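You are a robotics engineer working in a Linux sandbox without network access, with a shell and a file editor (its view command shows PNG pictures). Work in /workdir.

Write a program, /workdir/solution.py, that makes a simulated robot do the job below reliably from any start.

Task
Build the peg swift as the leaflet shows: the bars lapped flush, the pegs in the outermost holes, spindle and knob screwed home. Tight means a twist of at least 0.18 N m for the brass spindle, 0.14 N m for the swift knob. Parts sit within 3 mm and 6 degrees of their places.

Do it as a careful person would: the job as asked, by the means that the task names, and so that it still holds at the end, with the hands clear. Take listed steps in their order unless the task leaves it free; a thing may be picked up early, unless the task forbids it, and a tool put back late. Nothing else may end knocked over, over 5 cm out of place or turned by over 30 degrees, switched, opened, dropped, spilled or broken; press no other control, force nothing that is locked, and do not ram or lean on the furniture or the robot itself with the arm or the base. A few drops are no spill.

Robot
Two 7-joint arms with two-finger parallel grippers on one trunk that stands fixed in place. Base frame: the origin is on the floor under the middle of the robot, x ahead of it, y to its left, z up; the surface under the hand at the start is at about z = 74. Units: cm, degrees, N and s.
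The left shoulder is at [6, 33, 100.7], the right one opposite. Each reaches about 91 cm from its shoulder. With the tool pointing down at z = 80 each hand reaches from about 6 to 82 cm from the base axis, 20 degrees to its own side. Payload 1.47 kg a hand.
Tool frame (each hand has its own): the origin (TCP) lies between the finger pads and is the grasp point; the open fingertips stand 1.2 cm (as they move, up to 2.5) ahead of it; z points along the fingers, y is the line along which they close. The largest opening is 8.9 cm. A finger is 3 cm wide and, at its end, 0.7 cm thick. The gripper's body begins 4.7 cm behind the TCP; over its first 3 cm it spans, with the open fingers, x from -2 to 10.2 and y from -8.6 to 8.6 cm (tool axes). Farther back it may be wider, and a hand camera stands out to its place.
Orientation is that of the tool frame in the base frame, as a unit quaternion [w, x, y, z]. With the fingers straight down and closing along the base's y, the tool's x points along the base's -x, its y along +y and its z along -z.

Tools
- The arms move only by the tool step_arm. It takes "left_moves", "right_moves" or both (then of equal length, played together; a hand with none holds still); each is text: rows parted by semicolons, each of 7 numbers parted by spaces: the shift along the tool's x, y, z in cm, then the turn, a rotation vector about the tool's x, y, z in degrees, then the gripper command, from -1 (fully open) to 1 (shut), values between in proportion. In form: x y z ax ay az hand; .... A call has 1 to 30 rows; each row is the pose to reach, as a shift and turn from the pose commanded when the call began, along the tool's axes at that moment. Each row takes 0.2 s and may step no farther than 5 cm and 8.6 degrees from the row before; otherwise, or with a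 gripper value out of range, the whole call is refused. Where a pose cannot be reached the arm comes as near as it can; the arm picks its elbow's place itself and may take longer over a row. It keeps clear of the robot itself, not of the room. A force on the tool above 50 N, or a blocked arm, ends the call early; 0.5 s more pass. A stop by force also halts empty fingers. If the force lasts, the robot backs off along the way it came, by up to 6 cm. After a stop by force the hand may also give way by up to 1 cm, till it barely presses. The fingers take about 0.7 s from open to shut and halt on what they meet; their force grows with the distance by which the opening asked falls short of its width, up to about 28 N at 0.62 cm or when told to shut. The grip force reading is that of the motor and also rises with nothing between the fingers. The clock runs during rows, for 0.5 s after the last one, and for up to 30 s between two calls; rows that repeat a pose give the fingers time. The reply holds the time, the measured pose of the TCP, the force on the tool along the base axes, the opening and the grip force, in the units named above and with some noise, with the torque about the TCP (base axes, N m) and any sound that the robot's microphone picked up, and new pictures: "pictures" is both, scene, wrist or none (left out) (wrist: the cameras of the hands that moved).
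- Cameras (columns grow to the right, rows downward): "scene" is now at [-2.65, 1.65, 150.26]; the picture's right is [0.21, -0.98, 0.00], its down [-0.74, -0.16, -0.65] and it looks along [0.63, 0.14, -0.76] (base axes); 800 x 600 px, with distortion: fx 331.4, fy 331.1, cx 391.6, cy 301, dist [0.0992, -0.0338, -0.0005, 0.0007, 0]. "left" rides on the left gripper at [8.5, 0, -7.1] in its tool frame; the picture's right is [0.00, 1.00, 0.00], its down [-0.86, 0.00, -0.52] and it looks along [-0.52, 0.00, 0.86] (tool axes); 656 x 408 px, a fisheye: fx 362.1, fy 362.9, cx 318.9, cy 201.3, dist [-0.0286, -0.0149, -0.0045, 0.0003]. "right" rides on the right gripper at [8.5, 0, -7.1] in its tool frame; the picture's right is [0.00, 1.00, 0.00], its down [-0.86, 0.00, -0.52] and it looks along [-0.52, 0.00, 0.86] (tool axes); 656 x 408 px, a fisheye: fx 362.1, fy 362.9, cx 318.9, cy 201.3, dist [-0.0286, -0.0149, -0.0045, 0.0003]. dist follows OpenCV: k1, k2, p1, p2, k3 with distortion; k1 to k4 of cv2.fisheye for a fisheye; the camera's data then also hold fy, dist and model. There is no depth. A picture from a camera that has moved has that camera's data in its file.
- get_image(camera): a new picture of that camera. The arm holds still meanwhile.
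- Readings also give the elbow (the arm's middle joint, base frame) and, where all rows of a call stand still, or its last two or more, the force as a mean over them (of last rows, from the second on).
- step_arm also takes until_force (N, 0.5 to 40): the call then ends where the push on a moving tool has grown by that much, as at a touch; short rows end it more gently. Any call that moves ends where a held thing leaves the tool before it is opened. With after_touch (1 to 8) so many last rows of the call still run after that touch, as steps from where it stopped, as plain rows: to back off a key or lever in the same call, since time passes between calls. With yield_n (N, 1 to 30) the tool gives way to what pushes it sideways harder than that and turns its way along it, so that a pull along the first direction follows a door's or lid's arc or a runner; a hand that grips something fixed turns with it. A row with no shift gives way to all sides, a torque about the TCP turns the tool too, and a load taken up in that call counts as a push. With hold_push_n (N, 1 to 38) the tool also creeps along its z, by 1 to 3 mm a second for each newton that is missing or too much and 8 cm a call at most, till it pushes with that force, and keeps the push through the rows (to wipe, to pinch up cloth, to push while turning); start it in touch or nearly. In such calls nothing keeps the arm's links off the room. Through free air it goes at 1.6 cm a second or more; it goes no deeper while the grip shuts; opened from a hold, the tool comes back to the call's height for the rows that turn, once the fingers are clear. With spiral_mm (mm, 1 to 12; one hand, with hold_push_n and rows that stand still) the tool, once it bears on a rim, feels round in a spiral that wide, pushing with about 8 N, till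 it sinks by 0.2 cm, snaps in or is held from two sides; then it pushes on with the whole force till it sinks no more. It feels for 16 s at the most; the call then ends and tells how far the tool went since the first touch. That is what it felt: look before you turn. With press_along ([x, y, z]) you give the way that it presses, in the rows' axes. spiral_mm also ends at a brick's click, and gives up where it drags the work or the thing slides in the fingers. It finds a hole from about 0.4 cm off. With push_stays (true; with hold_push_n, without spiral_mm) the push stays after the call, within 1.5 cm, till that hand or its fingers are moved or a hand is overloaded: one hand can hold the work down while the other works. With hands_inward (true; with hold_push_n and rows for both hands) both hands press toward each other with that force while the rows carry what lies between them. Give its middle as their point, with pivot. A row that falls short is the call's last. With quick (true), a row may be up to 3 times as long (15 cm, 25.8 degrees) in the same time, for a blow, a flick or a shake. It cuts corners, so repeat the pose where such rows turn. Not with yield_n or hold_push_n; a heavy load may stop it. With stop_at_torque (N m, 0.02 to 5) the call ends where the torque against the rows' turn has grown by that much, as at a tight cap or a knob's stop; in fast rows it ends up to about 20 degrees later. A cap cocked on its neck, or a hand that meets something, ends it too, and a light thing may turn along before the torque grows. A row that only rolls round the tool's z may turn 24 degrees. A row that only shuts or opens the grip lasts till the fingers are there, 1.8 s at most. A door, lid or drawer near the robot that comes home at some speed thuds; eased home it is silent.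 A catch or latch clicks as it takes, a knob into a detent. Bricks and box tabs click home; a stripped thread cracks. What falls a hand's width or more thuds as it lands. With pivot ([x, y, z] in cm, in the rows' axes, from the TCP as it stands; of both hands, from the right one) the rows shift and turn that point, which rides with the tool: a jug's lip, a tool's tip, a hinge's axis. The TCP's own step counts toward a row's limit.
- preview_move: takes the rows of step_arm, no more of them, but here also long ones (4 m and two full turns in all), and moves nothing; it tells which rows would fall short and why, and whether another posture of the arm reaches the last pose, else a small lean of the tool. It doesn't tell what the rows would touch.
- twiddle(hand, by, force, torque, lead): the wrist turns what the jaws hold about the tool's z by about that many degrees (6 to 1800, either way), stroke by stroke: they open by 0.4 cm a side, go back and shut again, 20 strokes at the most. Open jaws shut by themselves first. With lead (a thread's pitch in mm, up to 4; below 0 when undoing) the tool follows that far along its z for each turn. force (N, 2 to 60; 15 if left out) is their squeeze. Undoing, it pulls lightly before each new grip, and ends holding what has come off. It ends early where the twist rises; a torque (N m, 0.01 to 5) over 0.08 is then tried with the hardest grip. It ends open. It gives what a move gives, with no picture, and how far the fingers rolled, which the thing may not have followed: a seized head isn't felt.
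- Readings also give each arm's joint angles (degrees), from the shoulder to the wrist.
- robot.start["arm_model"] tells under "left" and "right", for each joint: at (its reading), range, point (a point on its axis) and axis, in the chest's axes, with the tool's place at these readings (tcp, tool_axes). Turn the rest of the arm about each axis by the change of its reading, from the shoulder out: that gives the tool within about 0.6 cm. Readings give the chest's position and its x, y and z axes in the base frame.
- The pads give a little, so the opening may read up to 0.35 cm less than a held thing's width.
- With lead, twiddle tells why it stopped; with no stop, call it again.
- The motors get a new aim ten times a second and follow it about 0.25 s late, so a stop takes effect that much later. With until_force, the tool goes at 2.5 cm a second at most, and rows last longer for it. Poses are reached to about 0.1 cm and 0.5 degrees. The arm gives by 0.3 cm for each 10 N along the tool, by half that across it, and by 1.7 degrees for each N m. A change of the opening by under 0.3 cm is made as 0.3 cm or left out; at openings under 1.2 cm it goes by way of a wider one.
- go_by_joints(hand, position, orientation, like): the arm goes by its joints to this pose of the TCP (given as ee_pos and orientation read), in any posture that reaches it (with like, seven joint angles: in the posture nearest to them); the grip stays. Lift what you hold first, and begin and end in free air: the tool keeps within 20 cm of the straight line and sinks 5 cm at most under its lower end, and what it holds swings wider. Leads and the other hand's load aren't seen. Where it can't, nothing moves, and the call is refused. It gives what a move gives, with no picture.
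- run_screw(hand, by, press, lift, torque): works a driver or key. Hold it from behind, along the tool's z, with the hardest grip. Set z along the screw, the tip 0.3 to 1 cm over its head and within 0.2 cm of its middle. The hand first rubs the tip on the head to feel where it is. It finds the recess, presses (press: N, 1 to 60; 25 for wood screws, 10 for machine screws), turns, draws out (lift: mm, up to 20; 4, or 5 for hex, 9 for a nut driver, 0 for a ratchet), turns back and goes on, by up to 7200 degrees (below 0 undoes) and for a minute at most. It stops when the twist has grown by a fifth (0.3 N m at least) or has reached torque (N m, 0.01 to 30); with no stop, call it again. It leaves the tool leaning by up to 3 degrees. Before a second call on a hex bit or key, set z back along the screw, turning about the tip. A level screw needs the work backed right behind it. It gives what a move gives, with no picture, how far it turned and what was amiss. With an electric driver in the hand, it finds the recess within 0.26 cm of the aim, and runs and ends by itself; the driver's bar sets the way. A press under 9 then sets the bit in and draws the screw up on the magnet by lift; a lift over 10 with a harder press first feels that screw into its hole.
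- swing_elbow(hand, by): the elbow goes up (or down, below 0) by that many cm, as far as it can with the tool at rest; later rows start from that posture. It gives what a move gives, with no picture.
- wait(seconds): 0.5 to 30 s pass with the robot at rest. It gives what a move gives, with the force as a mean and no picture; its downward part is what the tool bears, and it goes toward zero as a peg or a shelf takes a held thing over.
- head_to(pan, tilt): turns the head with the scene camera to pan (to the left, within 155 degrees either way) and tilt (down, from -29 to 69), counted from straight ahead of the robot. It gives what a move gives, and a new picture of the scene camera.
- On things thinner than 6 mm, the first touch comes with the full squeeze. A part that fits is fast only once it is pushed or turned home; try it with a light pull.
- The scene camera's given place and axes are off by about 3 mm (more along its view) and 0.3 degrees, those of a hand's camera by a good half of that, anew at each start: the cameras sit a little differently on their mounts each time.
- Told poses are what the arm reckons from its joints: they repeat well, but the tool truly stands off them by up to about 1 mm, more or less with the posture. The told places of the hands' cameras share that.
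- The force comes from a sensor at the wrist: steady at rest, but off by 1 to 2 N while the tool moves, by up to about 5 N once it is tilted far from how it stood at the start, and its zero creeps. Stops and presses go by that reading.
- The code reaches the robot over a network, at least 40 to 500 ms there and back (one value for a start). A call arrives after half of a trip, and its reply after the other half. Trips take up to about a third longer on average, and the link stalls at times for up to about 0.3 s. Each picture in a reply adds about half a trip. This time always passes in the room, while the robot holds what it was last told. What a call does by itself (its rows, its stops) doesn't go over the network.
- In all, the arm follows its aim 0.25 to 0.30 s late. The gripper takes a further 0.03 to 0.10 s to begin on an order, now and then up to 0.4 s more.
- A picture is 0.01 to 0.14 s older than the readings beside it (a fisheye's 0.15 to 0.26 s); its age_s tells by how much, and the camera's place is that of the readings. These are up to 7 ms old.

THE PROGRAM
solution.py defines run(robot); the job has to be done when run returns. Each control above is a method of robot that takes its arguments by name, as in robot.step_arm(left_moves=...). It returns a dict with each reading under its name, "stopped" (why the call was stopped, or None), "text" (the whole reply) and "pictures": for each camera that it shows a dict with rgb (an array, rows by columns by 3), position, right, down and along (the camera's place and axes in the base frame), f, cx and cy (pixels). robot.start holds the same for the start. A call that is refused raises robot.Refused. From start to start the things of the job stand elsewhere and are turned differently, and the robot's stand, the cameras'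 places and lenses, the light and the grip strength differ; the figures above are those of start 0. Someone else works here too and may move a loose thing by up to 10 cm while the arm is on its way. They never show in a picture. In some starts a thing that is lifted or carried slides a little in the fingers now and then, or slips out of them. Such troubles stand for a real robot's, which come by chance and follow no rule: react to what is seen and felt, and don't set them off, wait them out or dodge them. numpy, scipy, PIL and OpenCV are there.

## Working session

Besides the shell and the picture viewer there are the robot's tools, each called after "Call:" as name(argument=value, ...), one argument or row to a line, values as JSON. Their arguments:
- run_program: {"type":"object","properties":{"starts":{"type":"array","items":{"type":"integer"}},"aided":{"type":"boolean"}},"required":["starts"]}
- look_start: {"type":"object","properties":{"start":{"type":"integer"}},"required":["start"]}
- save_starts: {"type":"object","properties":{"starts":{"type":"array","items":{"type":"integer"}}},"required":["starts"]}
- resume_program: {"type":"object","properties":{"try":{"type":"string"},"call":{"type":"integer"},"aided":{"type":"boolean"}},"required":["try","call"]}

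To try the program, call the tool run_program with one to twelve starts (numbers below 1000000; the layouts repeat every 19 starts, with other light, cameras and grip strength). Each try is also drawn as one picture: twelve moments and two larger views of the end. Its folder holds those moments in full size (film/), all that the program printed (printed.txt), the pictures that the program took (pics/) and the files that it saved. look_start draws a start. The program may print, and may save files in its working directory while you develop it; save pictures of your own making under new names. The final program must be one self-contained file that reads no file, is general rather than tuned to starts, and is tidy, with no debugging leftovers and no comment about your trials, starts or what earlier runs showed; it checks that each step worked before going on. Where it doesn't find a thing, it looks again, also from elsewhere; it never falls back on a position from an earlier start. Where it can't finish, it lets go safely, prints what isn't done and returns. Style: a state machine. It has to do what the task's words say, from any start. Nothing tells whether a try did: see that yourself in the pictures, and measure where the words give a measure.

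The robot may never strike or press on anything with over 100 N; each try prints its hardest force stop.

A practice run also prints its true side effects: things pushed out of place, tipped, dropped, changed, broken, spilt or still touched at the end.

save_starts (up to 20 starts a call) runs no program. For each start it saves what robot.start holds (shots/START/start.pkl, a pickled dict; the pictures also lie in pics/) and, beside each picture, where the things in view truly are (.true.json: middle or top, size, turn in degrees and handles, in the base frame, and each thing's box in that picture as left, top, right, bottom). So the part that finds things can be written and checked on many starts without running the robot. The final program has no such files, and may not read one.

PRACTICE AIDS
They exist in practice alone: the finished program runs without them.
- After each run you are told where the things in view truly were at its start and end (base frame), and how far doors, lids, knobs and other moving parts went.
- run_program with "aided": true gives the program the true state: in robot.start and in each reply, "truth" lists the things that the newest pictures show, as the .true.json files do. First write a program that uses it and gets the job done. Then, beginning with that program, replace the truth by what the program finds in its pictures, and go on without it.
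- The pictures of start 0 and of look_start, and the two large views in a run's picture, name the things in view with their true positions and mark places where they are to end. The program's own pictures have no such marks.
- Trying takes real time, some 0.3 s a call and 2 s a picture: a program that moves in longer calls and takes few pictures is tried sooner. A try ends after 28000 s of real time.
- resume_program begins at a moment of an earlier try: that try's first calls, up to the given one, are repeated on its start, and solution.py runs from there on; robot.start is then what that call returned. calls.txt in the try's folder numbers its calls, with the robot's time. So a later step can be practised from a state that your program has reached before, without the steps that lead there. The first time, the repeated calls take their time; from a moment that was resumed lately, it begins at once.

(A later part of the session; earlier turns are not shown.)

```bash
cd /workdir && cat dev/src/20_picture.py dev/src/25_fit.py
```

```text
# ---------------------------------------------------------------- pictures

class Picture:
    """One camera picture with its lens and its place."""

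    def __init__(self, data):
        self.rgb = cv2.GaussianBlur(np.asarray(data["rgb"], np.float32), (0, 0), 0.6)
        self.fisheye = data.get("model") == "fisheye"
        self.focal = np.array([data["f"], data.get("fy", data["f"])], float)
        self.centre = np.array([data["cx"], data["cy"]], float)
        self.dist = np.array(data.get("dist", np.zeros(5)), float)
        self.told = Pose(np.array(data["position"], float), np.array([data["right"], data["down"], data["along"]]).T)
        self.camera = self.told
        self.clear = np.pad(np.ones(np.subtract(self.rgb.shape[:2], 4), np.float32), 2)
        if self.fisheye:
            rows, columns = np.indices(self.clear.shape)
            self.clear[np.hypot(columns - self.centre[0], rows - self.centre[1]) > 0.97 * self.focal[0]] = 0

    def remount(self, mount):
        """Corrects the told place and axes by a shift and a rotation vector in the camera's own frame."""
        self.camera = self.told @ Pose(mount[:3], from_rotvec(mount[3:]))

    def project(self, points):
        local, k = self.camera.to_local(points), self.dist
        if self.fisheye:
            radius = np.hypot(local[..., 0], local[..., 1]) + 1e-12
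            angle = np.minimum(np.arctan2(radius, local[..., 2]), 1.4)
            a2 = angle ** 2
            scale = angle * (1 + a2 * (k[0] + a2 * (k[1] + a2 * (k[2] + a2 * k[3])))) / radius
            return local[..., :2] * scale[..., None] * self.focal + self.centre
        depth = np.maximum(local[..., 2], 1.0)
        a, b = local[..., 0] / depth, local[..., 1] / depth
        r2 = np.minimum(a * a + b * b, 2.6)
        scale = 1 + r2 * (k[0] + r2 * (k[1] + r2 * k[4]))
        u = a * scale + 2 * k[2] * a * b + k[3] * (r2 + 2 * a * a)
        v = b * scale + k[2] * (r2 + 2 * b * b) + 2 * k[3] * a * b
        return np.stack([u, v], -1) * self.focal + self.centre

    def sample(self, pixels, image=None):
        """Bilinear colours at an array of pixels of any shape."""
        image = self.rgb if image is None else image
        flat = np.asarray(pixels, np.float32).reshape(-1, 2)
        padded = np.zeros((len(flat) // 1024 + 1, 1024, 2), np.float32)
        padded.reshape(-1, 2)[:len(flat)] = flat
        values = cv2.remap(image, padded, None, cv2.INTER_LINEAR, borderMode=cv2.BORDER_REPLICATE)
        return values.reshape(padded.size // 2, -1)[:len(flat)].reshape(pixels.shape[:-1] + image.shape[2:])

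    def shows(self, pixels):
        return self.sample(pixels, self.clear) > 0.99

    def without(self, solids):
        """The picture with solids masked out; each is given by points on its surface, in order along it."""
        masked = copy.copy(self)
        masked.clear = self.clear.copy()
        for points in solids:
            for first in range(0, len(points), 30):
                hull = cv2.convexHull(self.project(points[first:first + 44]).round().astype(np.int32))
                cv2.fillConvexPoly(masked.clear, hull, 0)
                cv2.polylines(masked.clear, [hull], True, 0, 7)
        return masked


# ---------------------------------------------------------------- fitting outlines to pictures
# An outline is an array of edge samples. Each has four rows: its point, the edge's direction, the direction
# out of the part, and the colour weights under which the part is brighter than what adjoins it.

WOODIER = (0.7, 0.0, -0.7)
BRIGHTER = (0.6, 0.4, 0.0)
DARKER = (0.0, -0.4, -0.6)
YELLOWER = (0.2, 0.55, -0.85)
REDDER = (0.7, -0.6, -0.4)
ANY_CHANGE = (0.0, 0.0, 0.0)


def edge_samples(points, directions, outward, contrast):
    return np.stack(np.broadcast_arrays(points, directions, outward, contrast), 1).astype(float)


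def straight_edge(start, end, outward, contrast, spacing=0.3):
    start, end = np.array(start, float), np.array(end, float)
    count = max(2, round(np.linalg.norm(end - start) / spacing))
    points = start + (np.arange(count)[:, None] + 0.5) / count * (end - start)
    return edge_samples(points, unit(end - start), outward, contrast)


def round_edge(centre, radius, contrast, count, hole=False):
    angles = np.linspace(0, 2 * np.pi, count, endpoint=False)
    radial = np.stack([np.cos(angles), np.sin(angles), 0 * angles], 1)
    return edge_samples(centre + radius * radial, np.cross(UP, radial), -radial if hole else radial, contrast)


def arc_toward(eye, rim, low=-1.0, high=1.0):
    """The part of a rim round z where the cosine of the angle to the eye's bearing lies between low and high."""
    cosine = rim[:, 2] @ heading(bearing(eye))
    return rim[(cosine >= low) & (cosine <= high)]


def flanks(eye, lower, upper, contrast):
    """The two silhouette lines of a cone round z between two (radius, height) pairs."""
    (r0, z0), (r1, z1) = lower, upper
    cosine = (r0 + (r1 - r0) / (z1 - z0) * (eye[2] - z0)) / max(math.hypot(eye[0], eye[1]), 1e-6)
    if abs(cosine) >= 1:
        return np.zeros((0, 4, 3))
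    radials = [heading(bearing(eye) + side * math.degrees(math.acos(cosine))) for side in (1, -1)]
    return np.concatenate([straight_edge(r0 * r + z0 * UP, r1 * r + z1 * UP, r, contrast, 0.2) for r in radials])


def silhouette(eye, profile, contrast):
    """The outline of a convex solid turned round z from (radius, height) pairs."""
    pairs = list(itertools.pairwise(profile))
    parts = [flanks(eye, lower, upper, contrast) for lower, upper in pairs if upper[1] - lower[1] > 0.4]
    slopes = [None] + [(r1 - r0) / (z1 - z0) for (r0, z0), (r1, z1) in pairs] + [None]
    for (radius, z), below, above in zip(profile, slopes, slopes[1:]):
        rim = round_edge(z * UP, radius, contrast, max(16, round(30 * radius)))
        facing = [((eye - rim[:, 0]) * (cap * UP if slope is None else rim[:, 2] - slope * UP)).sum(1) > 0
                  for slope, cap in ((below, -1), (above, 1))]
        rim[:, 2] = unit(rim[:, 0] - (profile[0][1] + profile[-1][1]) / 2 * UP)
        parts.append(rim[facing[0] != facing[1]])
    return np.concatenate(parts)


def placed(outline, pose, eye):
    """The samples that outline(eye) gives for a part at the pose, in the pose's parent frame."""
    samples = outline(pose.to_local(eye))
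    samples[:, :3] = samples[:, :3] @ pose.axes.T
    samples[:, 0] += pose.at
    return samples


def edge_strength(change, contrast):
    return np.where(contrast.any(-1), (change * contrast).sum(-1), 0.5 * np.linalg.norm(change, axis=-1))


def search(picture, outline, poses, shifts, gap):
    """Of the poses, each under all shifts, the one whose outline shows best; it is probed gap cm to both sides."""
    best, found = -math.inf, None
    for pose in poses:
        samples = placed(outline, pose, picture.camera.at)
        samples = samples[::1 + len(samples) // 130]
        across = unit(np.cross(samples[:, 1], samples[:, 0] - picture.camera.at))
        across *= gap * np.sign((across * samples[:, 2]).sum(1, keepdims=True))
        inside, outside = (picture.project(samples[:, 0] + side * across + shifts[:, None]) for side in (-1, 1))
        strength = edge_strength(picture.sample(inside) - picture.sample(outside), samples[:, 3])
        scores = (np.tanh(strength / 25) * picture.shows((inside + outside) / 2)).sum(1) / len(samples)
        if scores.max() > best:
            best, found = scores.max(), pose.shifted(shifts[scores.argmax()])
    return found


def find_edges(picture, samples, reach):
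    """Looks up to reach pixels to both sides of each sample for its edge.

    Returns the number of samples in view and, for those with a plain edge, their points, the pixels found and
    the normals in the picture.
    """
    pixels = picture.project(samples[:, 0])
    along = unit(picture.project(samples[:, 0] + 0.01 * samples[:, 1]) - pixels + 1e-9)
    normal = along[:, ::-1] * (1, -1)
    outward = picture.project(samples[:, 0] + 0.01 * samples[:, 2]) - pixels
    normal *= np.where((normal * outward).sum(1) < 0, -1, 1)[:, None]
    seen = picture.shows(pixels + 2 * normal) & picture.shows(pixels - 2 * normal)
    samples, pixels, along, normal = samples[seen], pixels[seen], along[seen], normal[seen]
    if not len(samples):
        return 0, samples[:, 0], pixels, normal
    offsets = np.arange(-reach - 1.5, reach + 1.6, 0.5)
    comb = pixels[:, None] + offsets[:, None] * normal[:, None]
    colours = sum(picture.sample(comb + shift * along[:, None]) for shift in (-1, 0, 1)) / 3
    drop = edge_strength(colours[:, :-4] - colours[:, 4:], samples[:, None, 3]) * picture.shows(comb[:, 2:-2])
    offsets, rows = offsets[2:-2], np.arange(len(drop))
    best = 1 + np.argmax((drop * (1 - 0.3 * (offsets / reach) ** 2))[:, 1:-1], 1)
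    before, peak, after = drop[rows, best - 1], drop[rows, best], drop[rows, best + 1]
    offset = offsets[best] + np.clip(0.25 * (after - before) / np.maximum(2 * peak - before - after, 1e-6), -0.5, 0.5)
    plain = (peak > max(3.0, 0.25 * np.median(peak))) & (np.abs(offset) < reach + 0.4)
    return len(samples), samples[plain, 0], (pixels + offset[:, None] * normal)[plain], normal[plain]


def fit(pictures, outline, posed, spread, reaches=(8, 4, 2, 2)):
    """Adjusts parameters, from zero and by about their spread, till a part's outline lies on the pictures' edges.

    posed(parameters) gives the part's pose. Returns the parameters and the share of the samples in view that
    lie on an edge.
    """
    spread = np.array(spread, float)
    parameters, share = np.zeros(len(spread)), 0.0
    for reach in reaches:
        start = posed(parameters)
        edges = [find_edges(picture, placed(outline, start, picture.camera.at), reach) for picture in pictures]
        if sum(len(found[1]) for found in edges) < 10:
            return parameters, 0.0

        def misses(values):
            motion = posed(values) @ start.inverse()
            return np.concatenate([((picture.project(motion.to_parent(points)) - pixels) * normals).sum(1)
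                                   for picture, (_, points, pixels, normals) in zip(pictures, edges)])

        def costs(values):
            miss, scale = misses(values), 0.25 * reach
            return np.r_[np.sign(miss) * scale * np.sqrt(np.log1p((miss / scale) ** 2)), 0.5 * values / spread]

        parameters = optimize.least_squares(costs, parameters, x_scale=spread, max_nfev=15, ftol=1e-4).x
        share = (np.abs(misses(parameters)) < 1.0).sum() / sum(found[0] for found in edges)
    return parameters, share
```

```bash
cd /workdir && cat dev/src/30_parts.py
```

```text
# ---------------------------------------------------------------- the shapes of the things

def slab(low, high):
    return lattice(spaced(low[0], high[0], 0.9), spaced(low[1], high[1], 0.9), (low[2], high[2]))


def lathe(profile):
    rings = [(r0 + share * (r1 - r0), z0 + share * (z1 - z0)) for (r0, z0), (r1, z1) in itertools.pairwise(profile)
             for share in np.linspace(0, 1, 2 + int(z1 - z0))]
    return np.concatenate([round_edge(z * UP, radius, ANY_CHANGE, 10)[:, 0] for radius, z in rings])


def pinch(point, axes, width, floor):
    """The tool pose with these axes at which the pads meet a point while the fingertips just clear the floor."""
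    pad = lattice(np.linspace(-1.5, 1.5, 7), (0,), fingertip(width) - np.linspace(0, 3, 13)) @ axes.T
    z = floor + 0.3 - pad[:, 2].min() + abs(axes[2, 1]) * (width / 2 + 1.2)
    touching = np.exp(-((pad[:, 2] + z - point[2]) / 0.6) ** 2)
    return Pose(at_height(point - touching @ pad / touching.sum(), z), axes)


class Grasp(typing.NamedTuple):
    """The tool's pose in a thing's frame before the fingers shut, and the thing's in the tool's frame after."""

    tool: Pose
    held: Pose
    cost: float

    @classmethod
    def of(cls, pose, tool, cost, settled=None):
        return cls(pose.inverse() @ tool, tool.inverse() @ (settled or pose), cost)


def lengthwise_grasps(pose, width, floor, middle, offsets, tilts, rolls):
    """Grasps across a long thing; one taken with a roll turns about its length till it lies flat on the pads."""
    for flip, offset, tilt, roll in itertools.product((0, 180), offsets, tilts, rolls):
        along = heading(pose.yaw + flip)
        rolled = turn(along, roll)
        tool = pinch(middle + offset * along, rolled @ tool_axes(pose.yaw + flip, tilt), width, floor)
        yield Grasp.of(pose, tool, abs(tilt) / 15 + abs(roll) / 5 + abs(offset) / 8, pose.rotated(rolled, middle))


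class Shape:
    """A shape's z axis points up as it stands in the finished swift.

    skin is a cloud of points on its surface; tint its colour against the table top's (differences of logarithms:
    light, red - green, green - blue); width the opening at which it is held; resting its pose on the table;
    view where the hand holds it, from over its seat, to see both (ahead, aside, up). grasps() gives those that
    serve to build it in or, with any_way, all that serve to move it.
    """

    skin: np.ndarray
    tint: tuple
    width: float
    resting = Pose(np.zeros(3))
    view = (5.0, 0.0, 1.5)
    tilts = (0, -15, -30)

    def box(self):
        return np.array([self.skin.min(0), self.skin.max(0)])

    def grasps(self, pose, floor, any_way):
        middle = pose.to_parent(self.box.mean(0))
        return [Grasp.of(pose, pinch(middle, tool_axes(yaw, tilt), self.width, floor), -tilt / 15)
                for yaw in range(0, 360, 20) for tilt in ((0, -15, -30, -45) if any_way else self.tilts)]


class Bar(Shape):
    view = (0.0, 5.0, 2.5)

    def __init__(self, length, width, bottom, top, bore, peg_holes, tint, notch_up):
        self.length, self.width, self.bottom, self.top, self.bore = length, width, bottom, top, bore
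        self.peg_holes, self.tint, self.notch_up = peg_holes, tint, notch_up
        self.skin = slab((-length / 2, -width / 2, bottom), (length / 2, width / 2, top))

    def sides(self, eye):
        """The outline without the middle, where bars lap."""
        x, y, parts = self.length / 2, self.width / 2, []
        for side in (1, -1):
            z = self.bottom if side * eye[1] > y else self.top
            parts += [straight_edge((end * (y + 0.6), side * y, z), (end * (x - 0.3), side * y, z), side * LEFT, WOODIER)
                      for end in (1, -1)]
            z = self.bottom if side * eye[0] > x else self.top
            parts.append(straight_edge((side * x, 0.3 - y, z), (side * x, y - 0.3, z), side * AHEAD, WOODIER, 0.2))
            parts += [round_edge((side * hole, 0, self.top), 0.455, BRIGHTER, 20, hole=True) for hole in self.peg_holes]
        return np.concatenate(parts)

    def outline(self, eye):
        z = (self.bottom + self.top) / 2 if self.notch_up else self.top
        return np.concatenate([self.sides(eye), round_edge(z * UP, self.bore, BRIGHTER, 28, hole=True)])

    def grasps(self, pose, floor, any_way):
        offsets, rolls = ((0, 4.4, -4.4, 8), (0, 8, -8, 15, -15)) if any_way else ((4.4, 6.0), (0,))
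        return list(lengthwise_grasps(pose, self.width, floor, pose.to_parent(self.box.mean(0)), offsets, self.tilts, rolls))


class Spindle(Shape):
    """Its origin is the middle of the brass barrel; the stud points down, the pin up."""

    skin = lathe([(0.4, -3.1), (0.4, -1.5), (1.5, -1.49), (1.5, 1.49), (0.46, 1.5), (0.46, 5.4)])
    tint, width = (-0.25, 0.29, 0.86), 3.0
    resting = Pose(1.45 * UP, turn(LEFT, 90))
    view = (3.0, 3.5, 2.5)

    def outline(self, eye):
        parts = [silhouette(eye, [(1.47, -1.5), (1.47, 1.5)], YELLOWER), flanks(eye, (0.46, 2.6), (0.46, 4.4), ANY_CHANGE)]
        if eye[2] > 7:
            parts += [arc_toward(eye, round_edge(1.5 * UP, 1.45, ANY_CHANGE, 44), low=0.3),
                      round_edge(5.3 * UP, 0.3, ANY_CHANGE, 20)]
        return np.concatenate(parts)

    def grasps(self, pose, floor, any_way):
        """To be stood up it is taken with the fingers slanting toward the stud."""
        if any_way:
            return list(lengthwise_grasps(pose, self.width, floor, pose.at, (0,), (0, -15, -30, -45), (0, 15, -15, 25, -25)))
        return [Grasp.of(pose, pinch(pose.at, tool_axes(pose.yaw + 180, tilt), self.width, floor - 0.1), abs(tilt - 26))
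                for tilt in (26, 31)]


class Washer(Shape):
    skin = lathe([(1.85, 0.0), (1.85, 1.0)])
    tint, width = (0.7, 0.11, 0.12), 3.7
    tilts = (0, -15)

    def outline(self, _eye):
        return np.concatenate([round_edge(UP, 1.85, ANY_CHANGE, 60), round_edge(UP, 0.51, BRIGHTER, 24, hole=True)])


class Knob(Shape):
    profile = [(1.54, 0.0), (1.54, 1.35), (1.23, 1.8), (0.7, 1.95)]
    skin = lathe(profile)
    tint, width = (-0.9, 0.1, 0.07), 3.1
    tilts = (0,)

    def outline(self, eye):
        return silhouette(eye, self.profile, DARKER)


class Peg(Shape):
    """Its origin is the shoulder above the tenon."""

    head = 8.42
    skin = lathe([(0.4, -1.4), (0.4, -0.01), (0.78, 0.0), (0.66, 7.2), (1.03, head), (0.6, 8.92)])
    tint, width = (-0.35, 0.48, 0.28), 2.06
    view = (0.0, 4.0, 2.0)

    def outline(self, eye):
        return np.concatenate([flanks(eye, (0.66, 1.6), (0.66, 6.0), REDDER),
                               arc_toward(eye, round_edge(0 * UP, 0.78, REDDER, 24), low=0.2),
                               arc_toward(eye, round_edge(self.head * UP, 1.03, REDDER, 40), high=-0.05),
                               arc_toward(eye, round_edge(8.92 * UP, 0.6, ANY_CHANGE, 24), low=-0.3)])

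    def grasps(self, pose, floor, any_way):
        return [Grasp.of(pose, Pose(pose.to_parent(self.head * UP), tool_axes(yaw, tilt)), -tilt / 15)
                for yaw in range(0, 360, 20) for tilt in self.tilts]


class Rack(Shape):
    skin = slab((-8.5, -6.0, 0.0), (8.5, 6.0, 2.3))
    tint = (-0.65, 0.42, 0.36)
    seats = lattice((-0.5, 5.5), (-3.5, 3.5), (2.3,))


class Leaflet(Shape):
    """Its origin is the middle of the lower edge; it leans back along x."""

    skin = np.array([(0.6 * z, y, z) for z in spaced(0, 26.2, 1.5) for y in spaced(-21, 21, 1.5)])
    tint = (0.54, 0.13, 0.13)


FOOT_TINT, ARM_TINT = (-0.16, 0.40, 0.54), (0.32, 0.30, 0.50)
PEG_RADIUS, ROTOR_RADIUS = 19.0, 21.2
LOWER_FOOT = Bar(28.0, 4.0, 0.2, 2.15, 0.395, (), FOOT_TINT, notch_up=True)
UPPER_FOOT = Bar(28.0, 4.0, 0.2, 2.15, 0.43, (), FOOT_TINT, notch_up=False)
LOWER_ARM = Bar(42.0, 3.6, 0.03, 1.78, 0.535, (11.0, 15.0, PEG_RADIUS), ARM_TINT, notch_up=True)
UPPER_ARM = Bar(42.0, 3.6, 0.03, 1.78, 0.535, (11.0, 15.0, PEG_RADIUS), ARM_TINT, notch_up=False)


@dataclasses.dataclass(eq=False)
class Thing:
    """A thing on the table.

    The heights are those of its origin over the table: entry where it is still clear of the swift, rest where it
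    comes to a stop when lowered in, seat where it ends.
    """

    name: str
    shape: Shape
    entry: float = 0.0
    rest: float = 0.0
    seat: float = 0.0
    pose: Pose = None
    built: bool = False

    @property
    def points(self):
        return self.pose.to_parent(self.shape.skin)
```

```bash
cd /workdir && cat dev/src/35_survey.py
```

```text
# ---------------------------------------------------------------- surveying the table

class TopView:
    """A picture laid flat on a level plane, as tints against the colour of the table top."""

    CELL = 0.25
    CORNER = np.array([28.0, -90.0])
    GRID = np.moveaxis(np.indices((360, 760)), 0, -1) * CELL + CORNER
    MIDDLE = (np.abs(GRID - (65, 5)) < (18, 55)).all(-1)

    def __init__(self, picture, z):
        self.picture, self.z = picture, z
        pixels = picture.project(np.dstack([self.GRID, np.full(self.GRID.shape[:2], z)]))
        self.open = picture.shows(pixels).astype(np.float32)
        tints = self.tints_at(pixels)
        self.table_tint = np.median(tints[(self.open > 0) & self.MIDDLE], 0)
        tints -= self.table_tint
        self.bare = self.open * (np.abs(tints) < (0.55, 0.08, 0.1)).all(-1)
        shading = cv2.blur(tints * self.bare[..., None], (81, 81)) / (cv2.blur(self.bare, (81, 81))[..., None] + 1e-3)
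        self.tints = tints - shading

    def tints_at(self, pixels):
        red, green, blue = np.moveaxis(np.log(self.picture.sample(pixels) + 8), -1, 0)
        return np.stack([(red + green + blue) / 3, red - green, green - blue], -1)

    @staticmethod
    def likeness(tints, tint, spread):
        return np.exp(-0.5 * (((tints - tint) / spread) ** 4).sum(-1)).astype(np.float32)

    def like(self, tint, spread=(0.35, 0.12, 0.17)):
        """How much each cell that is still open looks like a tint, from 0 to 1."""
        return self.likeness(self.tints, tint, spread) * self.open

    def on_level(self, place, z):
        """Where the line of sight through a place of this view meets another level."""
        eye = self.picture.camera.at
        return eye + (at_height(place, self.z) - eye) * (z - eye[2]) / (self.z - eye[2])

    def cover(self, points):
        """Closes the cells that a convex solid hides or takes up."""
        eye = self.picture.camera.at
        points = points[points[:, 2] < eye[2] - 3]
        flat = eye + (points - eye) * (self.z - eye[2]) / (points[:, 2:] - eye[2])
        hull = cv2.convexHull(((flat[:, :2] - self.CORNER) / self.CELL).round().astype(np.int32)[:, ::-1].copy())
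        cv2.fillConvexPoly(self.open, hull, 0)
        cv2.polylines(self.open, [hull], True, 0, 3)

    def table_top(self):
        """The places of all bare table top that hangs together with the middle of the view."""
        solid = cv2.morphologyEx(self.bare.astype(np.uint8), cv2.MORPH_OPEN, np.ones((9, 9), np.uint8))
        patches = cv2.connectedComponents(solid)[1]
        return self.GRID[np.isin(patches, patches[self.MIDDLE & (solid > 0)])]

    def match(self, likeness, inside, size, yaws, allowed):
        """The score, place and yaw at which a footprint best covers alike cells with unlike cells round it.

        inside(x, y) is the depth within the footprint, below zero outside; allowed marks where it may lie.
        """
        rows, columns = (np.flatnonzero(allowed.any(axis)) for axis in (1, 0))
        half = round(size / self.CELL)
        window = tuple(slice(max(cells[0] - half, 0), cells[-1] + half + 1) for cells in (rows, columns))
        offsets = (np.moveaxis(np.indices((2 * half + 1,) * 2), 0, -1) - half) * self.CELL
        best = (-1.0, None, None)
        for yaw in yaws:
            depth = inside(*np.moveaxis(offsets @ turn(UP, yaw)[:2, :2], -1, 0))
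            core, ring = np.clip(depth / self.CELL + 0.5, 0, 1), (depth < -0.5) & (depth > -1.7)
            kernel = (core / core.sum() - 0.6 * ring / ring.sum()).astype(np.float32)
            scores = cv2.filter2D(likeness[window], -1, kernel, borderType=cv2.BORDER_CONSTANT) * allowed[window]
            cell = np.unravel_index(scores.argmax(), scores.shape)
            if scores[cell] > best[0]:
                best = (float(scores[cell]), self.GRID[window][cell], float(yaw))
        return best

    def near(self, point, distance):
        return np.linalg.norm(self.GRID - point[:2], axis=-1) < distance

    def notch_score(self, bar, pose):
        """How plainly the steps of an upward notch show across a bar's top."""
        xs = np.arange(-9, 9.01, 0.2)
        points = pose.to_parent(lattice(xs, np.linspace(-0.4, 0.4, 7) * bar.width, (bar.top,)))
        light = self.tints_at(self.picture.project(points))[:, 0].reshape(len(xs), -1)
        steps = np.abs(light[4:] - light[:-4])[:, (0, 1, -2, -1)].mean(1)
        return steps[np.abs(xs[2:-2]) < 3.2].mean() - np.median(steps)

    def pin_score(self, pose):
        """How plainly the end of the steel pin shows if the spindle lies at this pose."""
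        pin = pose.to_parent(lattice((0,), (-1, 0, 1), np.arange(3.9, 5.3, 0.25)))
        left, middle, right = self.tints_at(self.picture.project(pin)).sum(1).reshape(3, -1)
        return (middle - np.maximum(left, right)).clip(0, 0.4).mean()

    def peg_score(self, seat):
        """How much the picture looks like a peg standing on a seat, from 0 to 1."""
        shafts = seat + lattice((-0.5, 0, 0.5), np.linspace(-0.7, 0.7, 5), np.linspace(4, 8.5, 10)).reshape(-1, 10, 3)
        tints = self.tints_at(self.picture.project(shafts)) - self.table_tint
        return self.likeness(tints, Peg.tint, (0.45, 0.12, 0.12)).mean(1).max()


def oblong(length, width):
    return lambda x, y: np.minimum(length / 2 - np.abs(x), width / 2 - np.abs(y))


def crossed(length, width):
    return lambda x, y: np.maximum(oblong(length, width)(x, y), oblong(length, width)(y, x))


def disc(radius):
    return lambda x, y: radius - np.hypot(x, y)


class Bench:
    """What is known about the table and the things on it."""

    LEAST_SCORE = 0.3

    def __init__(self, table_z):
        self.table_z = table_z
        self.table_edges = None
        self.planned_site = None
        self.lower_foot = Thing("lower foot", LOWER_FOOT, 1.0, 0.0, 0.0)
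        self.upper_foot = Thing("upper foot", UPPER_FOOT, 2.5, 0.0, 0.0)
        self.spindle = Thing("spindle", Spindle(), 5.75, 4.0, 3.65)
        self.washer = Thing("washer", Washer(), 9.6, 5.17, 5.17)
        self.lower_arm = Thing("lower arm", LOWER_ARM, 9.6, 6.2, 6.2)
        self.upper_arm = Thing("upper arm", UPPER_ARM, 9.6, 6.2, 6.2)
        self.knob = Thing("knob", Knob(), 9.7, 8.9, 8.27)
        self.pegs = [Thing(f"peg {number}", Peg(), 9.9, 8.6, 7.98) for number in range(1, 5)]
        self.rack = Thing("peg block", Rack())
        self.leaflet = Thing("leaflet", Leaflet())
        self.feet, self.arms = [self.lower_foot, self.upper_foot], [self.lower_arm, self.upper_arm]
        self.parts = [*self.feet, self.spindle, self.washer, *self.arms, self.knob]
        self.things = [*self.parts, *self.pegs, self.rack, self.leaflet]

    @property
    def site(self):
        """The pose of the swift's lower foot, planned or real."""
        return self.lower_foot.pose if self.lower_foot.built else self.planned_site

    def known(self, *left_out):
        return [thing for thing in self.things if thing.pose is not None and thing not in left_out]

    def missing(self):
        return [thing for thing in self.things if thing.pose is None]

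    def obstacles(self, *left_out):
        return np.concatenate([thing.points for thing in self.known(*left_out)])

    def depth_on_table(self, points):
        """How far points lie inside the table's edge."""
        return -(points[..., :2] @ self.table_edges[:, :2].T + self.table_edges[:, 2]).max(-1)

    def resting(self, shape, place, yaw):
        return Pose.level(at_height(place, self.table_z), yaw) @ shape.resting

    def move_swift(self, motion):
        for thing in self.things:
            if thing.built:
                thing.pose = motion @ thing.pose

    def turn_rotor(self, degrees):
        for thing in self.arms + self.pegs:
            if thing.built:
                thing.pose = thing.pose.turned(degrees, self.site.at)

    def free_holes(self):
        """The bearings of the outermost holes that have no peg yet."""
        taken = [bearing(peg.pose.at - self.site.at) for peg in self.pegs if peg.built]
        return [end for end in self.lower_arm.pose.yaw + np.arange(0, 360, 90)
                if all(abs(wrap(end - other)) > 45 for other in taken)]

    def hole(self, end):
        return at_height(self.site.at + PEG_RADIUS * heading(end), self.lower_arm.pose.at[2] + LOWER_ARM.top)

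    def survey(self, picture):
        """Finds all loose things anew in a picture of the whole table."""
        view = TopView(picture, self.table_z + 1.0)
        if self.table_edges is None:
            self.table_edges = spatial.ConvexHull(view.table_top()).equations
        spindle = self.spindle.pose
        for thing in self.things:
            if not thing.built:
                thing.pose = None
        if self.lower_foot.built:
            self.follow_swift(view)
        self.find_missing(view)
        if spindle and self.spindle.pose and flat_distance(spindle.at, self.spindle.pose.at) < 1.2:
            self.spindle.pose = spindle

    def follow_swift(self, view):
        """Notices if the begun swift has been pushed elsewhere."""
        old = self.site
        footprint = (crossed if self.upper_foot.built else oblong)(28.4, 4.6)
        score, place, yaw = view.match(view.like(FOOT_TINT), footprint, 17, old.yaw + np.arange(-42, 43, 2),
                                       view.near(old.at, 14))
        if score > self.LEAST_SCORE and (flat_distance(old.at[:2], place) > 2 or abs(yaw - old.yaw) > 6):
            self.move_swift(Pose.level(at_height(place, old.at[2]), yaw) @ old.inverse())

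    def find_missing(self, view):
        """Looks for the things whose place is not known, the large ones first."""
        for thing in self.known():
            view.cover(thing.points)
        on_table = self.depth_on_table(view.GRID) > 1.0
        for things, finder in (([self.leaflet], self.find_leaflet), ([self.rack], self.find_rack),
                               (self.pegs, self.find_pegs), (self.arms, self.find_bars), (self.feet, self.find_bars),
                               ([self.washer], self.find_disc), ([self.spindle], self.find_spindle),
                               ([self.knob], self.find_disc)):
            missing = [thing for thing in things if thing.pose is None]
            if missing:
                finder(view, missing, on_table)
            for thing in missing:
                if thing.pose is not None:
                    view.cover(thing.points)

    def find_leaflet(self, view, things, allowed):
        paper = view.like(Leaflet.tint, (0.3, 0.08, 0.1))
        score, place, yaw = view.match(paper, lambda x, y: np.where(x < 2, np.minimum(x + 1, 21 - np.abs(y)), -9), 24,
                                       np.arange(-45, 46, 1.5), allowed)
        if score > 0.5:
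            things[0].pose = self.resting(things[0].shape, place, yaw)

    def find_rack(self, view, things, allowed):
        wood = np.maximum(view.like(Rack.tint, (0.4, 0.14, 0.14)), 0.5 * view.like(Peg.tint, (0.3, 0.1, 0.1)))
        score, place, yaw = view.match(wood, oblong(17.6, 12.6), 13, np.arange(0, 180, 2), allowed)
        if score > self.LEAST_SCORE:
            things[0].pose = max((self.resting(things[0].shape, place, yaw + flip) for flip in (0, 180)),
                                 key=lambda pose: sum(view.peg_score(seat) for seat in pose.to_parent(Rack.seats)))

    def find_pegs(self, view, pegs, _allowed):
        if self.rack.pose is None:
            return
        taken = [peg.pose.at for peg in self.pegs if peg.pose is not None]
        seats = [(view.peg_score(seat), seat) for seat in self.rack.pose.to_parent(Rack.seats)
                 if all(flat_distance(seat, other) > 2 for other in taken)]
        for peg, (score, seat) in zip(pegs, sorted(seats, key=lambda entry: -entry[0])):
            if score > self.LEAST_SCORE:
                peg.pose = Pose(seat)

    def find_bars(self, view, bars, allowed):
        shape, found = bars[0].shape, []
        footprint, size = oblong(shape.length + 0.3, shape.width + 0.6), shape.length / 2 + 3
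        for _ in bars:
            wood = view.like(shape.tint)
            score, place, yaw = view.match(wood, footprint, size, np.arange(0, 180, 3), allowed)
            if score > self.LEAST_SCORE:
                _, place, yaw = view.match(wood, footprint, size, yaw + np.arange(-2, 2.1, 0.5), view.near(place, 2))
                found.append(self.resting(shape, place, yaw))
                view.cover(found[-1].to_parent(shape.skin))
        if len(found) == len(bars):
            for bar, pose in zip(bars, sorted(found, key=lambda pose: -view.notch_score(shape, pose))):
                bar.pose = pose

    def find_disc(self, view, things, allowed):
        shape = things[0].shape
        score, place, _ = view.match(view.like(shape.tint, (0.45, 0.1, 0.12)), disc(shape.width / 2), 4, (0,), allowed)
        if score > self.LEAST_SCORE:
            things[0].pose = self.resting(shape, view.on_level(place, self.table_z + shape.box[1, 2] / 2), 0)

    def find_spindle(self, view, things, allowed):
        shape = things[0].shape
        score, place, _ = view.match(view.like(shape.tint, (0.9, 0.16, 0.4)), disc(1.6), 4, (0,), allowed)
        if score > self.LEAST_SCORE:
            place = view.on_level(place, self.table_z + shape.resting.at[2])
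            things[0].pose = max((self.resting(shape, place, yaw) for yaw in range(0, 360, 4)), key=view.pin_score)
```

```bash
cd /workdir && cat dev/src/40_hand.py dev/src/50_plan.py; cat dev/t_plan.py dev/env.py
```

```text
# ---------------------------------------------------------------- moving a hand

class Setback(Exception):
    """A step did not go as planned; the state machine looks again and retries."""


class Rig:
    """The robot with its latest readings."""

    def __init__(self, robot):
        self.robot = robot
        self.readings = dict(robot.start)

    def call(self, control, **arguments):
        try:
            reply = getattr(self.robot, control)(**arguments)
        except self.robot.Refused as refusal:
            raise Setback(f"the robot refused {control}: {refusal}") from refusal
        self.readings.update(reply)
        return reply


class Hand:
    """One arm with its gripper and its camera."""

    PARKED = np.array([-47.0, -35.0, 0.0, 143.0, 0.0, 72.0, -98.0])
    WIDEST = 8.9

    def __init__(self, rig, name):
        self.rig, self.name = rig, name
        start = rig.robot.start
        self.chain = Chain(start["arm_model"][name], Pose(np.array(start["chest position"]), np.array(start["chest axes"]).T))
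        self.mount = None
        self.asked_opening = self.WIDEST

    def reading(self, what):
        return np.array(self.rig.readings[f"{self.name}_{what}"], float)

    @property
    def pose(self):
        return Pose(self.reading("ee_pos"), Rotation.from_quat(np.roll(self.reading("orientation"), -1)).as_matrix())

    @property
    def joints(self):
        return self.reading("joint angles")

    @property
    def opening(self):
        return float(self.reading("grip_width"))

    @property
    def twist(self):
        return self.reading("moment")[2]

    def rows(self, poses, start):
        grip = 1 - 2 * self.asked_opening / self.WIDEST
        rows = [(*start.to_local(pose.at), *rotvec(start.axes.T @ pose.axes), grip) for pose in poses]
        return {f"{self.name}_moves": ";".join(" ".join(f"{value:.4f}" for value in row) for row in rows)}

    def play(self, poses, **options):
        """Runs through poses, one a row. Returns why the robot stopped early, or None."""
        for first in range(0, len(poses), 30):
            start = poses[first - 1] if first else self.pose
            stopped = self.rig.call("step_arm", **self.rows(poses[first:first + 30], start), **options)["stopped"]
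            if stopped:
                return stopped
        return None

    def follow(self, poses, **options):
        stopped = self.play(between(self.pose, poses[0]) + poses[1:], **options)
        if stopped or np.linalg.norm(self.pose.at - poses[-1].at) > 1.5:
            raise Setback(f"the {self.name} hand did not get through: {stopped or 'out of reach'}")

    def move(self, pose, step=3.0, **options):
        self.follow(between(self.pose, pose, step), **options)

    def servo(self, pose, point=np.zeros(3), tolerance=0.05):
        """Moves to a pose and corrects till a point of the tool frame stands where it should."""
        self.follow(between(self.pose, pose, 2.0, 5.0) + [pose])
        for _ in range(4):
            miss = pose.to_parent(point) - self.pose.to_parent(point)
            if np.linalg.norm(miss) < tolerance:
                break
            self.play([self.pose.shifted(0.7 * miss)] * 2)

    def feel(self, shift, step=0.1):
        """Moves by a shift till the tool meets something. A stop counts only if a second try gets no farther."""
        goal = self.pose.shifted(shift)
        for attempt in range(5):
            before = self.pose.at
            stopped = self.play(between(self.pose, goal, step), until_force=3.0)
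            if not stopped or (attempt and np.linalg.norm(self.pose.at - before) < 0.15):
                break
        return bool(stopped)

    def open_to(self, opening):
        self.asked_opening = opening
        self.play([self.pose])

    def holds(self, width):
        return self.asked_opening == 0 and -0.45 < self.opening - width < 0.45

    def roll(self, degrees, step, still=0, **options):
        """Turns about the tool's axis; above zero drives a screw in."""
        start, count = self.pose, math.ceil(abs(degrees) / step)
        poses = [start @ Pose.level(np.zeros(3), degrees * (row + 1) / count) for row in range(count)]
        return self.play(poses + poses[-1:] * still, **options)

    def room_to_roll(self, sense):
        return self.chain.limits[6, 1] - 20 - sense * self.chain.roll_sign * self.joints[6]

    def swing_to(self, joints):
        """Goes by the joints, through free air."""
        if np.abs(joints - self.joints).max() > 4:
            pose = self.chain.forward(joints)[0]
            stopped = self.rig.call("go_by_joints", hand=self.name, position=pose.at.tolist(), like=joints.tolist(),
                                    orientation=np.roll(Rotation.from_matrix(pose.axes).as_quat(), 1).tolist())["stopped"]
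            if stopped:
                raise Setback(f"the {self.name} hand did not get through: {stopped}")

    def rise(self, z):
        if self.pose.at[2] < z - 1:
            self.play(between(self.pose, self.pose.shifted(2.5 * UP)))
            self.move(self.chain.raised(self.pose, z))

    def look(self):
        """A picture from the hand at rest, with its own fingers masked out."""
        reply = self.rig.call("step_arm", **self.rows([self.pose], self.pose), pictures="wrist")
        picture = Picture(reply["pictures"][self.name])
        if self.mount is not None:
            picture.remount(self.mount)
        return picture.without([self.pose.to_parent(corners(box)) for box in finger_boxes(self.opening)])


# ---------------------------------------------------------------- planning

PEGGING_BEARING = -110.0
FINGER_GAPS = (1.0, 0.55)


@dataclasses.dataclass
class Transfer:
    """A way to take a thing and carry it to where the hand looks at its goal."""

    hand: Hand
    grasp: Grasp
    opening: float
    goal: Pose = None
    route: list = None


class Planner:
    """Chooses the site, places to put things aside, grasps and routes."""

    def __init__(self, bench, hands):
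        self.bench, self.hands = bench, hands

    @property
    def free_air(self):
        """The height above which the hands may swing about."""
        return self.bench.table_z + 25.0

    def is_clear(self, poses, opening, obstacles, margin, load=None):
        """Whether the hand, and a load given by its shape and its pose in the hand, keep a margin from obstacles."""
        fingers, body = finger_boxes(opening), np.concatenate([corners(box) for box in BODY_BOXES])
        for tool in poses:
            near = tool.to_local(obstacles[np.linalg.norm(obstacles - tool.at, axis=1) < 34])
            if (box_distance(near, fingers) < margin or box_distance(near, BODY_BOXES) < margin + 0.4
                    or tool.to_parent(body)[:, 2].min() < self.bench.table_z + 0.8
                    or load and box_distance(load[1].to_local(near), load[0].box[None]) < margin):
                return False
        return True

    # -- the site

    def room(self, thing, points, site):
        """How far points of a loose thing lie from the space that the swift needs before that thing is built in."""
        bench = self.bench
        x, y, z = np.moveaxis(site.to_local(points), -1, 0)
        from_feet = -crossed(LOWER_FOOT.length, LOWER_FOOT.width)(x, y)
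        from_rotor = np.hypot(x, y) - ROTOR_RADIUS
        if thing in (bench.upper_arm, bench.knob):
            return from_rotor.min(-1) - 1.5
        return np.where(z > 5, from_rotor - 0.5, from_feet - 1.5).min(-1)

    def in_the_way(self, site, slack):
        return [thing for thing in self.bench.parts[1:]
                if thing.pose and not thing.built and self.room(thing, thing.points, site) < slack]

    def choose_site(self):
        """The pose for the lower foot, in reach of both hands, for which the fewest parts have to give way."""
        bench, options = self.bench, []
        for place in lattice(np.arange(46, 72, 1.5), np.arange(-16, 26, 1.5), (bench.table_z,)):
            stretch = max(flat_distance(place, hand.chain.shoulder) for hand in self.hands)
            for yaw in range(0, 90, 15) if stretch < 68 else ():
                site = Pose.level(place, yaw)
                ends = np.concatenate([site.turned(quarter).to_parent(corners(LOWER_FOOT.box)) for quarter in (0, 90)])
                spare = min(bench.depth_on_table(ends).min() - 1.5,
                            *(self.room(thing, thing.points, site) - 1 for thing in bench.known(*bench.parts)))
                if spare > 0:
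                    cost = len(self.in_the_way(site, 1.0)) + 0.06 * max(stretch - 61, 0) + 0.1 * max(3 - spare, 0)
                    options.append((cost, site))
        if not options:
            raise Setback("there is no room for the swift")
        return min(options, key=lambda option: option[0])[1]

    def goals(self, thing):
        """The poses, alike by symmetry, in which a thing may come to rest on the swift."""
        bench = self.bench
        place, yaws = at_height(bench.site.at, bench.table_z + thing.rest), np.arange(0, 360, 20)
        if thing in bench.pegs:
            end = min(bench.free_holes(), key=lambda hole: abs(wrap(hole - PEGGING_BEARING)))
            place = bench.hole(end) + (thing.rest - thing.seat) * UP
        elif thing in bench.feet:
            yaws = bench.site.yaw + 90 * bench.feet.index(thing) + np.array([0, 180])
        elif thing in bench.arms:
            lower = bench.lower_arm.pose.yaw if bench.lower_arm.built else self.first_rotor_yaw()
            yaws = lower + 90 * bench.arms.index(thing) + np.array([0, 180])
        return [Pose.level(place, yaw) for yaw in yaws]

    def first_rotor_yaw(self):
        """The lower arm's yaw from which three quarter turns for the pegs leave least to turn at the end."""
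        return min((PEGGING_BEARING, PEGGING_BEARING + 90), key=lambda yaw: self.left_to_turn(yaw - 270))

    def left_to_turn(self, yaw):
        """The clockwise turn that brings the lower arm from a yaw to where the leaflet shows it."""
        return (yaw - self.bench.site.yaw - 45 + 2.5) % 180 - 2.5

    def suits(self, thing, hand, tool):
        """Whether a hand can do the rest of a step from this pose on the swift."""
        if thing is self.bench.knob:
            joints = hand.chain.posture(tool)
            return joints is not None and hand.chain.roll_sign * joints[6] < 0
        if thing in self.bench.pegs:
            return abs(wrap(tool.yaw - PEGGING_BEARING)) < 75
        return True

    # -- grasps and routes

    def way_down(self, hand, pose):
        """The joints in free air over a pose and the poses down to it, or None."""
        top = hand.chain.raised(pose, self.free_air)
        joints = hand.chain.posture(top)
        return None if joints is None else (joints, between(top, pose))

    @staticmethod
    def hover(hand, tool):
        """Where the hand looks at a thing before it takes it."""
        return hand.chain.raised(tool, tool.at[2] + 8.0)

    def takes(self, thing, obstacles, any_way, hands):
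        """The ways to take a thing, the best first, each with the arm's joints at the grasp."""
        grasps, options = thing.shape.grasps(thing.pose, self.bench.table_z, any_way), []
        for hand, grasp in itertools.product(hands, grasps):
            tool = thing.pose @ grasp.tool
            spare = hand.chain.spare_reach(tool.shifted(2.5 * UP))
            if spare > 1.0:
                facing = abs(wrap(tool.yaw - bearing(hand.chain.shoulder - tool.at)))
                options += [(grasp.cost + 1.5 * narrow + facing / 120 + 0.2 * max(5 - spare, 0)
                             + flat_distance(tool.at, hand.chain.shoulder) / 30, Transfer(hand, grasp, thing.shape.width + 2 * gap))
                            for narrow, gap in enumerate(FINGER_GAPS)]
        for _, transfer in sorted(options, key=lambda option: option[0]):
            hand, tool = transfer.hand, thing.pose @ transfer.grasp.tool
            hover, above = self.hover(hand, tool), tool.shifted(2.5 * UP)
            last = between(hover, above) + between(above, tool)
            if self.is_clear(last[::-1], transfer.opening, obstacles, 0.4):
                way = self.way_down(hand, hover)
                if way and self.is_clear(way[1], transfer.opening, obstacles, 1.0):
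                    joints = hand.chain.follow(way[1] + last, way[0])
                    if joints is not None:
                        yield transfer, joints

    def route(self, hand, joints, start, stops, load, obstacles):
        """The poses that carry a load from the start to the first of the stops; the arm must reach the others too."""
        chain, lifted = hand.chain, start.shifted(2.5 * UP)
        onward = [pose for pair in itertools.pairwise(stops) for pose in between(*pair)]
        for winding in (0, 1, -1):
            if abs(wrap(stops[0].yaw - start.yaw) + 360 * winding) > 300:
                continue
            for lift in (6.0, 11.0, 16.0):
                z = max(start.at[2] + lift, stops[0].at[2])
                first, last = chain.raised(start, z), chain.raised(stops[0], z)
                poses = between(lifted, first) + between(first, last, winding=winding) + between(last, stops[0])
                if lift == 6.0 and chain.follow([lifted] + poses + onward, joints) is None:
                    break
                if self.is_clear(poses, load[0].width, obstacles, 1.0, load):
                    if chain.follow([lifted] + poses + onward, joints) is not None:
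                        return [lifted] + poses
                    break
        return None

    @staticmethod
    def viewpoint(hand, thing, place):
        """Where the hand looks at its load and the swift, given its pose with the load in place."""
        ahead, aside, up = thing.shape.view
        left = heading(place.yaw + 90)
        return place.shifted(ahead * heading(place.yaw) + math.copysign(aside, left @ (hand.chain.shoulder - place.at)) * left
                             + (thing.entry - thing.rest + up) * UP)

    def complete(self, thing, transfer, joints, goals, obstacles, aside):
        """The transfer with a goal and a route, or None. aside: the goals are places on the bare table."""
        hand, held = transfer.hand, transfer.grasp.held
        start = thing.pose @ transfer.grasp.tool
        places = [(goal @ held.inverse(), goal) for goal in goals]
        tried = 0
        for place, goal in sorted(places, key=lambda entry: abs(wrap(entry[0].yaw - bearing(hand.chain.shoulder - entry[0].at)))
                                  + 0.3 * abs(wrap(entry[0].yaw - start.yaw))):
            over = place.shifted((1.5 if aside else thing.entry - thing.rest) * UP)
            stops = [place.shifted(4 * UP) if aside else self.viewpoint(hand, thing, place), over, place]
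            if (min(map(hand.chain.spare_reach, stops)) > 1.0 and (aside or self.suits(thing, hand, place))
                    and self.is_clear(stops[1:], thing.shape.width + 2 * FINGER_GAPS[1], obstacles, 0.1)):
                route = self.route(hand, joints, start, stops, (thing.shape, held), obstacles)
                if route:
                    return dataclasses.replace(transfer, goal=goal, route=route)
                tried += 1
                if tried == 10:
                    break
        return None

    def to_swift(self, thing, hands=None, ignored=()):
        """A transfer that builds a thing in, or None."""
        obstacles, goals = self.bench.obstacles(thing, *ignored), self.goals(thing)
        for transfer, joints in itertools.islice(self.takes(thing, obstacles, False, hands or self.hands), 10):
            transfer = self.complete(thing, transfer, joints, goals, obstacles, aside=False)
            if transfer:
                return transfer
        return None

    def free_places(self, thing):
        """Resting poses clear of the swift and of all else, the handiest first and no two nearly alike."""
        bench, shape, options = self.bench, thing.shape, []
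        others = spatial.KDTree(bench.obstacles(thing)[:, :2])
        places = lattice(np.arange(42, 82, 2.0), np.arange(-58, 66, 2.0), (0,))
        stretch = np.min([flat_distance(places, hand.chain.shoulder) for hand in self.hands], 0)
        for turned in (0,) if thing in (bench.washer, bench.knob) else range(-165, 181, 15):
            pose = bench.resting(shape, (0, 0), thing.pose.yaw + turned)
            points = places[:, None] + pose.to_parent(shape.skin[::len(shape.skin) // 20 | 1])
            gaps = others.query(points[..., :2], distance_upper_bound=8)[0].min(1).clip(max=7)
            free = (gaps > 3.5) & (bench.depth_on_table(points).min(1) > 2) & (self.room(thing, points, bench.site) > 2.5)
            costs = flat_distance(places, thing.pose.at) + abs(turned) / 8 + 3 * (stretch - 60).clip(0) - 2 * gaps
            options += [(cost, pose.shifted(place)) for cost, place in zip(costs[free], places[free])]
        offered = []
        for _, pose in sorted(options, key=lambda option: option[0]):
            if all(flat_distance(pose.at, other.at) + abs(wrap(pose.yaw - other.yaw)) / 4 > 7 for other in offered):
                offered.append(pose)
                yield pose

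    def aside(self, thing):
        """A transfer to a free place from which the thing can be built in, or None."""
        obstacles, old = self.bench.obstacles(thing), thing.pose
        takes = list(itertools.islice(self.takes(thing, obstacles, True, self.hands), 8))
        ignored = self.in_the_way(self.bench.site, 1.0) + [bar for bar in self.bench.feet[:1] if not bar.built]
        for pose in itertools.islice(self.free_places(thing), 40 if takes else 0):
            try:
                thing.pose = pose
                handy = self.to_swift(thing, ignored=ignored)
            finally:
                thing.pose = old
            goals = [pose.turned(yaw) for yaw in range(0, 360, 30)] if thing in (self.bench.washer, self.bench.knob) else [pose]
            for transfer, joints in takes if handy else ():
                transfer = self.complete(thing, transfer, joints, goals, obstacles, aside=True)
                if transfer:
                    return transfer
        return None
exec(open('/workdir/dev/env.py').read())
B=pickle.load(open('/workdir/dev/benches.pkl','rb'))
def mk(i):
    b=Bench(74.0); b.table_edges=B[i][1]
    for t,p in zip(b.things,B[i][0]): t.pose=Pose(*p)
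    rig=Rig(types.SimpleNamespace(start=startof(i))); return b,Planner(b,[Hand(rig,'left'),Hand(rig,'right')])
def tilt(p): return math.degrees(math.acos(min(1,-p.axes[2,2])))
def desc(th,t):
    g=th.pose@t.grasp.tool; e=t.goal@t.grasp.held.inverse()
    return '%s:%s y%.0f t%.0f o%.1f>(%.0f,%.0f) y%.0f n%d'%(th.name,t.hand.name[0],wrap(g.yaw),tilt(g),t.opening-th.shape.width,*t.goal.at[:2],wrap(e.yaw),len(t.route))
def plot(im,b,col):
    f=lambda p:np.stack([(90-p[...,1])*3.6,(112-p[...,0])*3.6],-1)
    for t in b.known(): cv2.polylines(im,[cv2.convexHull(f(t.points).astype(np.int32))],True,col,1)
    for e in b.table_edges[:0]: pass
    return f
def sim(i,perturb=None,verbose=True):
    b,P=mk(i); t0=time.time(); log=[]; im=np.full((290,600,3),255,np.uint8); ok=True; slow=0
    if perturb: perturb(b)
    f=plot(im,b,(170,170,170))
    im[::2,::2][np.abs(b.depth_on_table(np.stack(np.meshgrid(112-np.arange(0,290,2)/3.6,90-np.arange(0,600,2)/3.6,indexing='ij'),-1)))<.3]=0
    def shift(th):
        t=P.aside(th)
        if t is None: return False
        log.append('  SHIFT '+desc(th,t)); th.pose=t.goal; return True
    for th in b.parts+b.pegs:
        for k in range(12):
            t1=time.time()
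            if not b.lower_foot.built: b.planned_site=P.choose_site()
            way=P.in_the_way(b.site,0.0 if b.lower_foot.built else 1.0)
            if way:
                if any(shift(w) for w in way): slow=max(slow,time.time()-t1); continue
                log.append('STUCK '+str([w.name for w in way])); ok=False; break
            if th is b.lower_foot: plot(im,b,(0,0,255))
            if th in b.pegs:
                d=min((h-PEGGING_BEARING+30)%360-30 for h in b.free_holes()); b.turn_rotor(-d)
                for th2 in sorted([p for p in b.pegs if not p.built],key=lambda p:flat_distance(p.pose.at,P.hands[1].chain.shoulder)):
                    t=P.to_swift(th2,P.hands[1:])
                    if t: th.pose,th2.pose=th2.pose,th.pose; break
            else: t=P.to_swift(th)
            slow=max(slow,time.time()-t1)
            if t:
                log.append('  '+desc(th,t)); th.pose=t.goal.shifted((th.seat-th.rest)*UP); th.built=True; break
            if th in b.pegs or not shift(th): log.append('NOPLAN '+th.name); ok=False; break
        else: ok=False; log.append('LOOP')
        if not ok: break
    plot(im,b,(255,0,0)); cv2.circle(im,tuple(f(b.site.at).astype(int).tolist()),int(21.2*3.6),(0,160,0))
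    print(i,'ok' if ok else 'FAIL '+log[-1],'site',b.site.at[:2],round(b.site.yaw),'shifts',[l.split(':')[0][8:] for l in log if 'SHIFT' in l],'%.0fs max %.0f'%(time.time()-t0,slow),flush=True)
    if verbose: print('\n'.join(log))
    return im
if __name__=='__main__':
    ids=[int(a) for a in sys.argv[1:]] or range(19)
    mont([sim(i,verbose=len(ids)<4) for i in ids],3,'/tmp/a.png',list(ids))
import glob,pickle,json,types,sys,os,time
import numpy as np
np.set_printoptions(precision=2,suppress=True,linewidth=170)
_src=''.join(open(f).read() for f in sorted(glob.glob('/workdir/dev/src/*.py')))
open('/tmp/_all.py','w').write(_src)
exec(compile(_src,'/tmp/_all.py','exec'))
sys.path.insert(0,'/workdir/dev')
from cam import mont,save
MOUNT8={'left':np.array([0.182,-0.008,-0.072,-0.088,0.112,-0.005]),'right':np.array([0.206,-0.115,0.433,-0.266,-0.156,-0.173])}
def snapload(path,mount=None,fingers=True):
    P,h=pickle.load(open(path,'rb'))
    pic=Picture(P)
    if h is None: return pic
    if mount is None: mount=h.get('mount')
    if mount is not None: pic.remount(mount)
    pic.tool=Pose(h['tcp'],h['tool']); pic.opening=h['opening']
    if fingers: pic=pic.without([pic.tool.to_parent(corners(b)) for b in finger_boxes(h['opening'])])
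    return pic
def u8(pic,flip=False):
    i=np.clip(pic.rgb,0,255).astype(np.uint8); return i[::-1,::-1].copy() if flip else i
def draw(pic,items,scale=1,crop=None,gamma=.75):
    im=(255*(np.clip(pic.rgb,0,255)/255)**gamma).astype(np.uint8)
    im[pic.clear==0]=(im[pic.clear==0]*.6+(40,0,40)).astype(np.uint8)
    uv=np.concatenate([pic.project(placed(o,p,pic.camera.at)[:,0] if callable(o) else p.to_parent(o)) for o,p in items])
    x0=y0=0
    if crop:
        c=np.median(uv,0); x0=int(np.clip(c[0]-crop[0]/2,0,im.shape[1]-crop[0])); y0=int(np.clip(c[1]-crop[1]/2,0,im.shape[0]-crop[1])); im=im[y0:y0+crop[1],x0:x0+crop[0]]
    im=cv2.resize(im,None,fx=scale,fy=scale,interpolation=cv2.INTER_CUBIC)
    for p,ok in zip(uv,pic.shows(uv)):
        cv2.circle(im,tuple(np.round(((p-(x0,y0)+.5)*scale-.5)*16).astype(int).tolist()),12,(0,255,0) if ok else (255,0,0),-1,cv2.LINE_AA,4)
    return im
def scene(i): return snapload(f'/workdir/runs/{"006" if i<10 else "007"}_start{i}/s1.pkl')
def startof(i): return pickle.load(open(f'/workdir/shots/{i}/start.pkl','rb'))
def overlay(pic,b,scale=2):
    im=(255*(np.clip(pic.rgb,0,255)/255)**.75).astype(np.uint8); im=cv2.resize(im,None,fx=scale,fy=scale,interpolation=cv2.INTER_CUBIC); al=[]
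    for t in b.known():
        uv=(pic.project(t.points)+.5)*scale-.5; al.append(uv)
        cv2.polylines(im,[cv2.convexHull((uv*8).astype(np.int32))],True,(255,0,0) if 'lower' in t.name else (0,255,0),1,cv2.LINE_AA,3)
    al=np.concatenate(al); lo=np.maximum(al.min(0)-20,0).astype(int); hi=(al.max(0)+20).astype(int)
    return im[max(lo[1],hi[1]-200*scale):hi[1],lo[0]:hi[0]]
```

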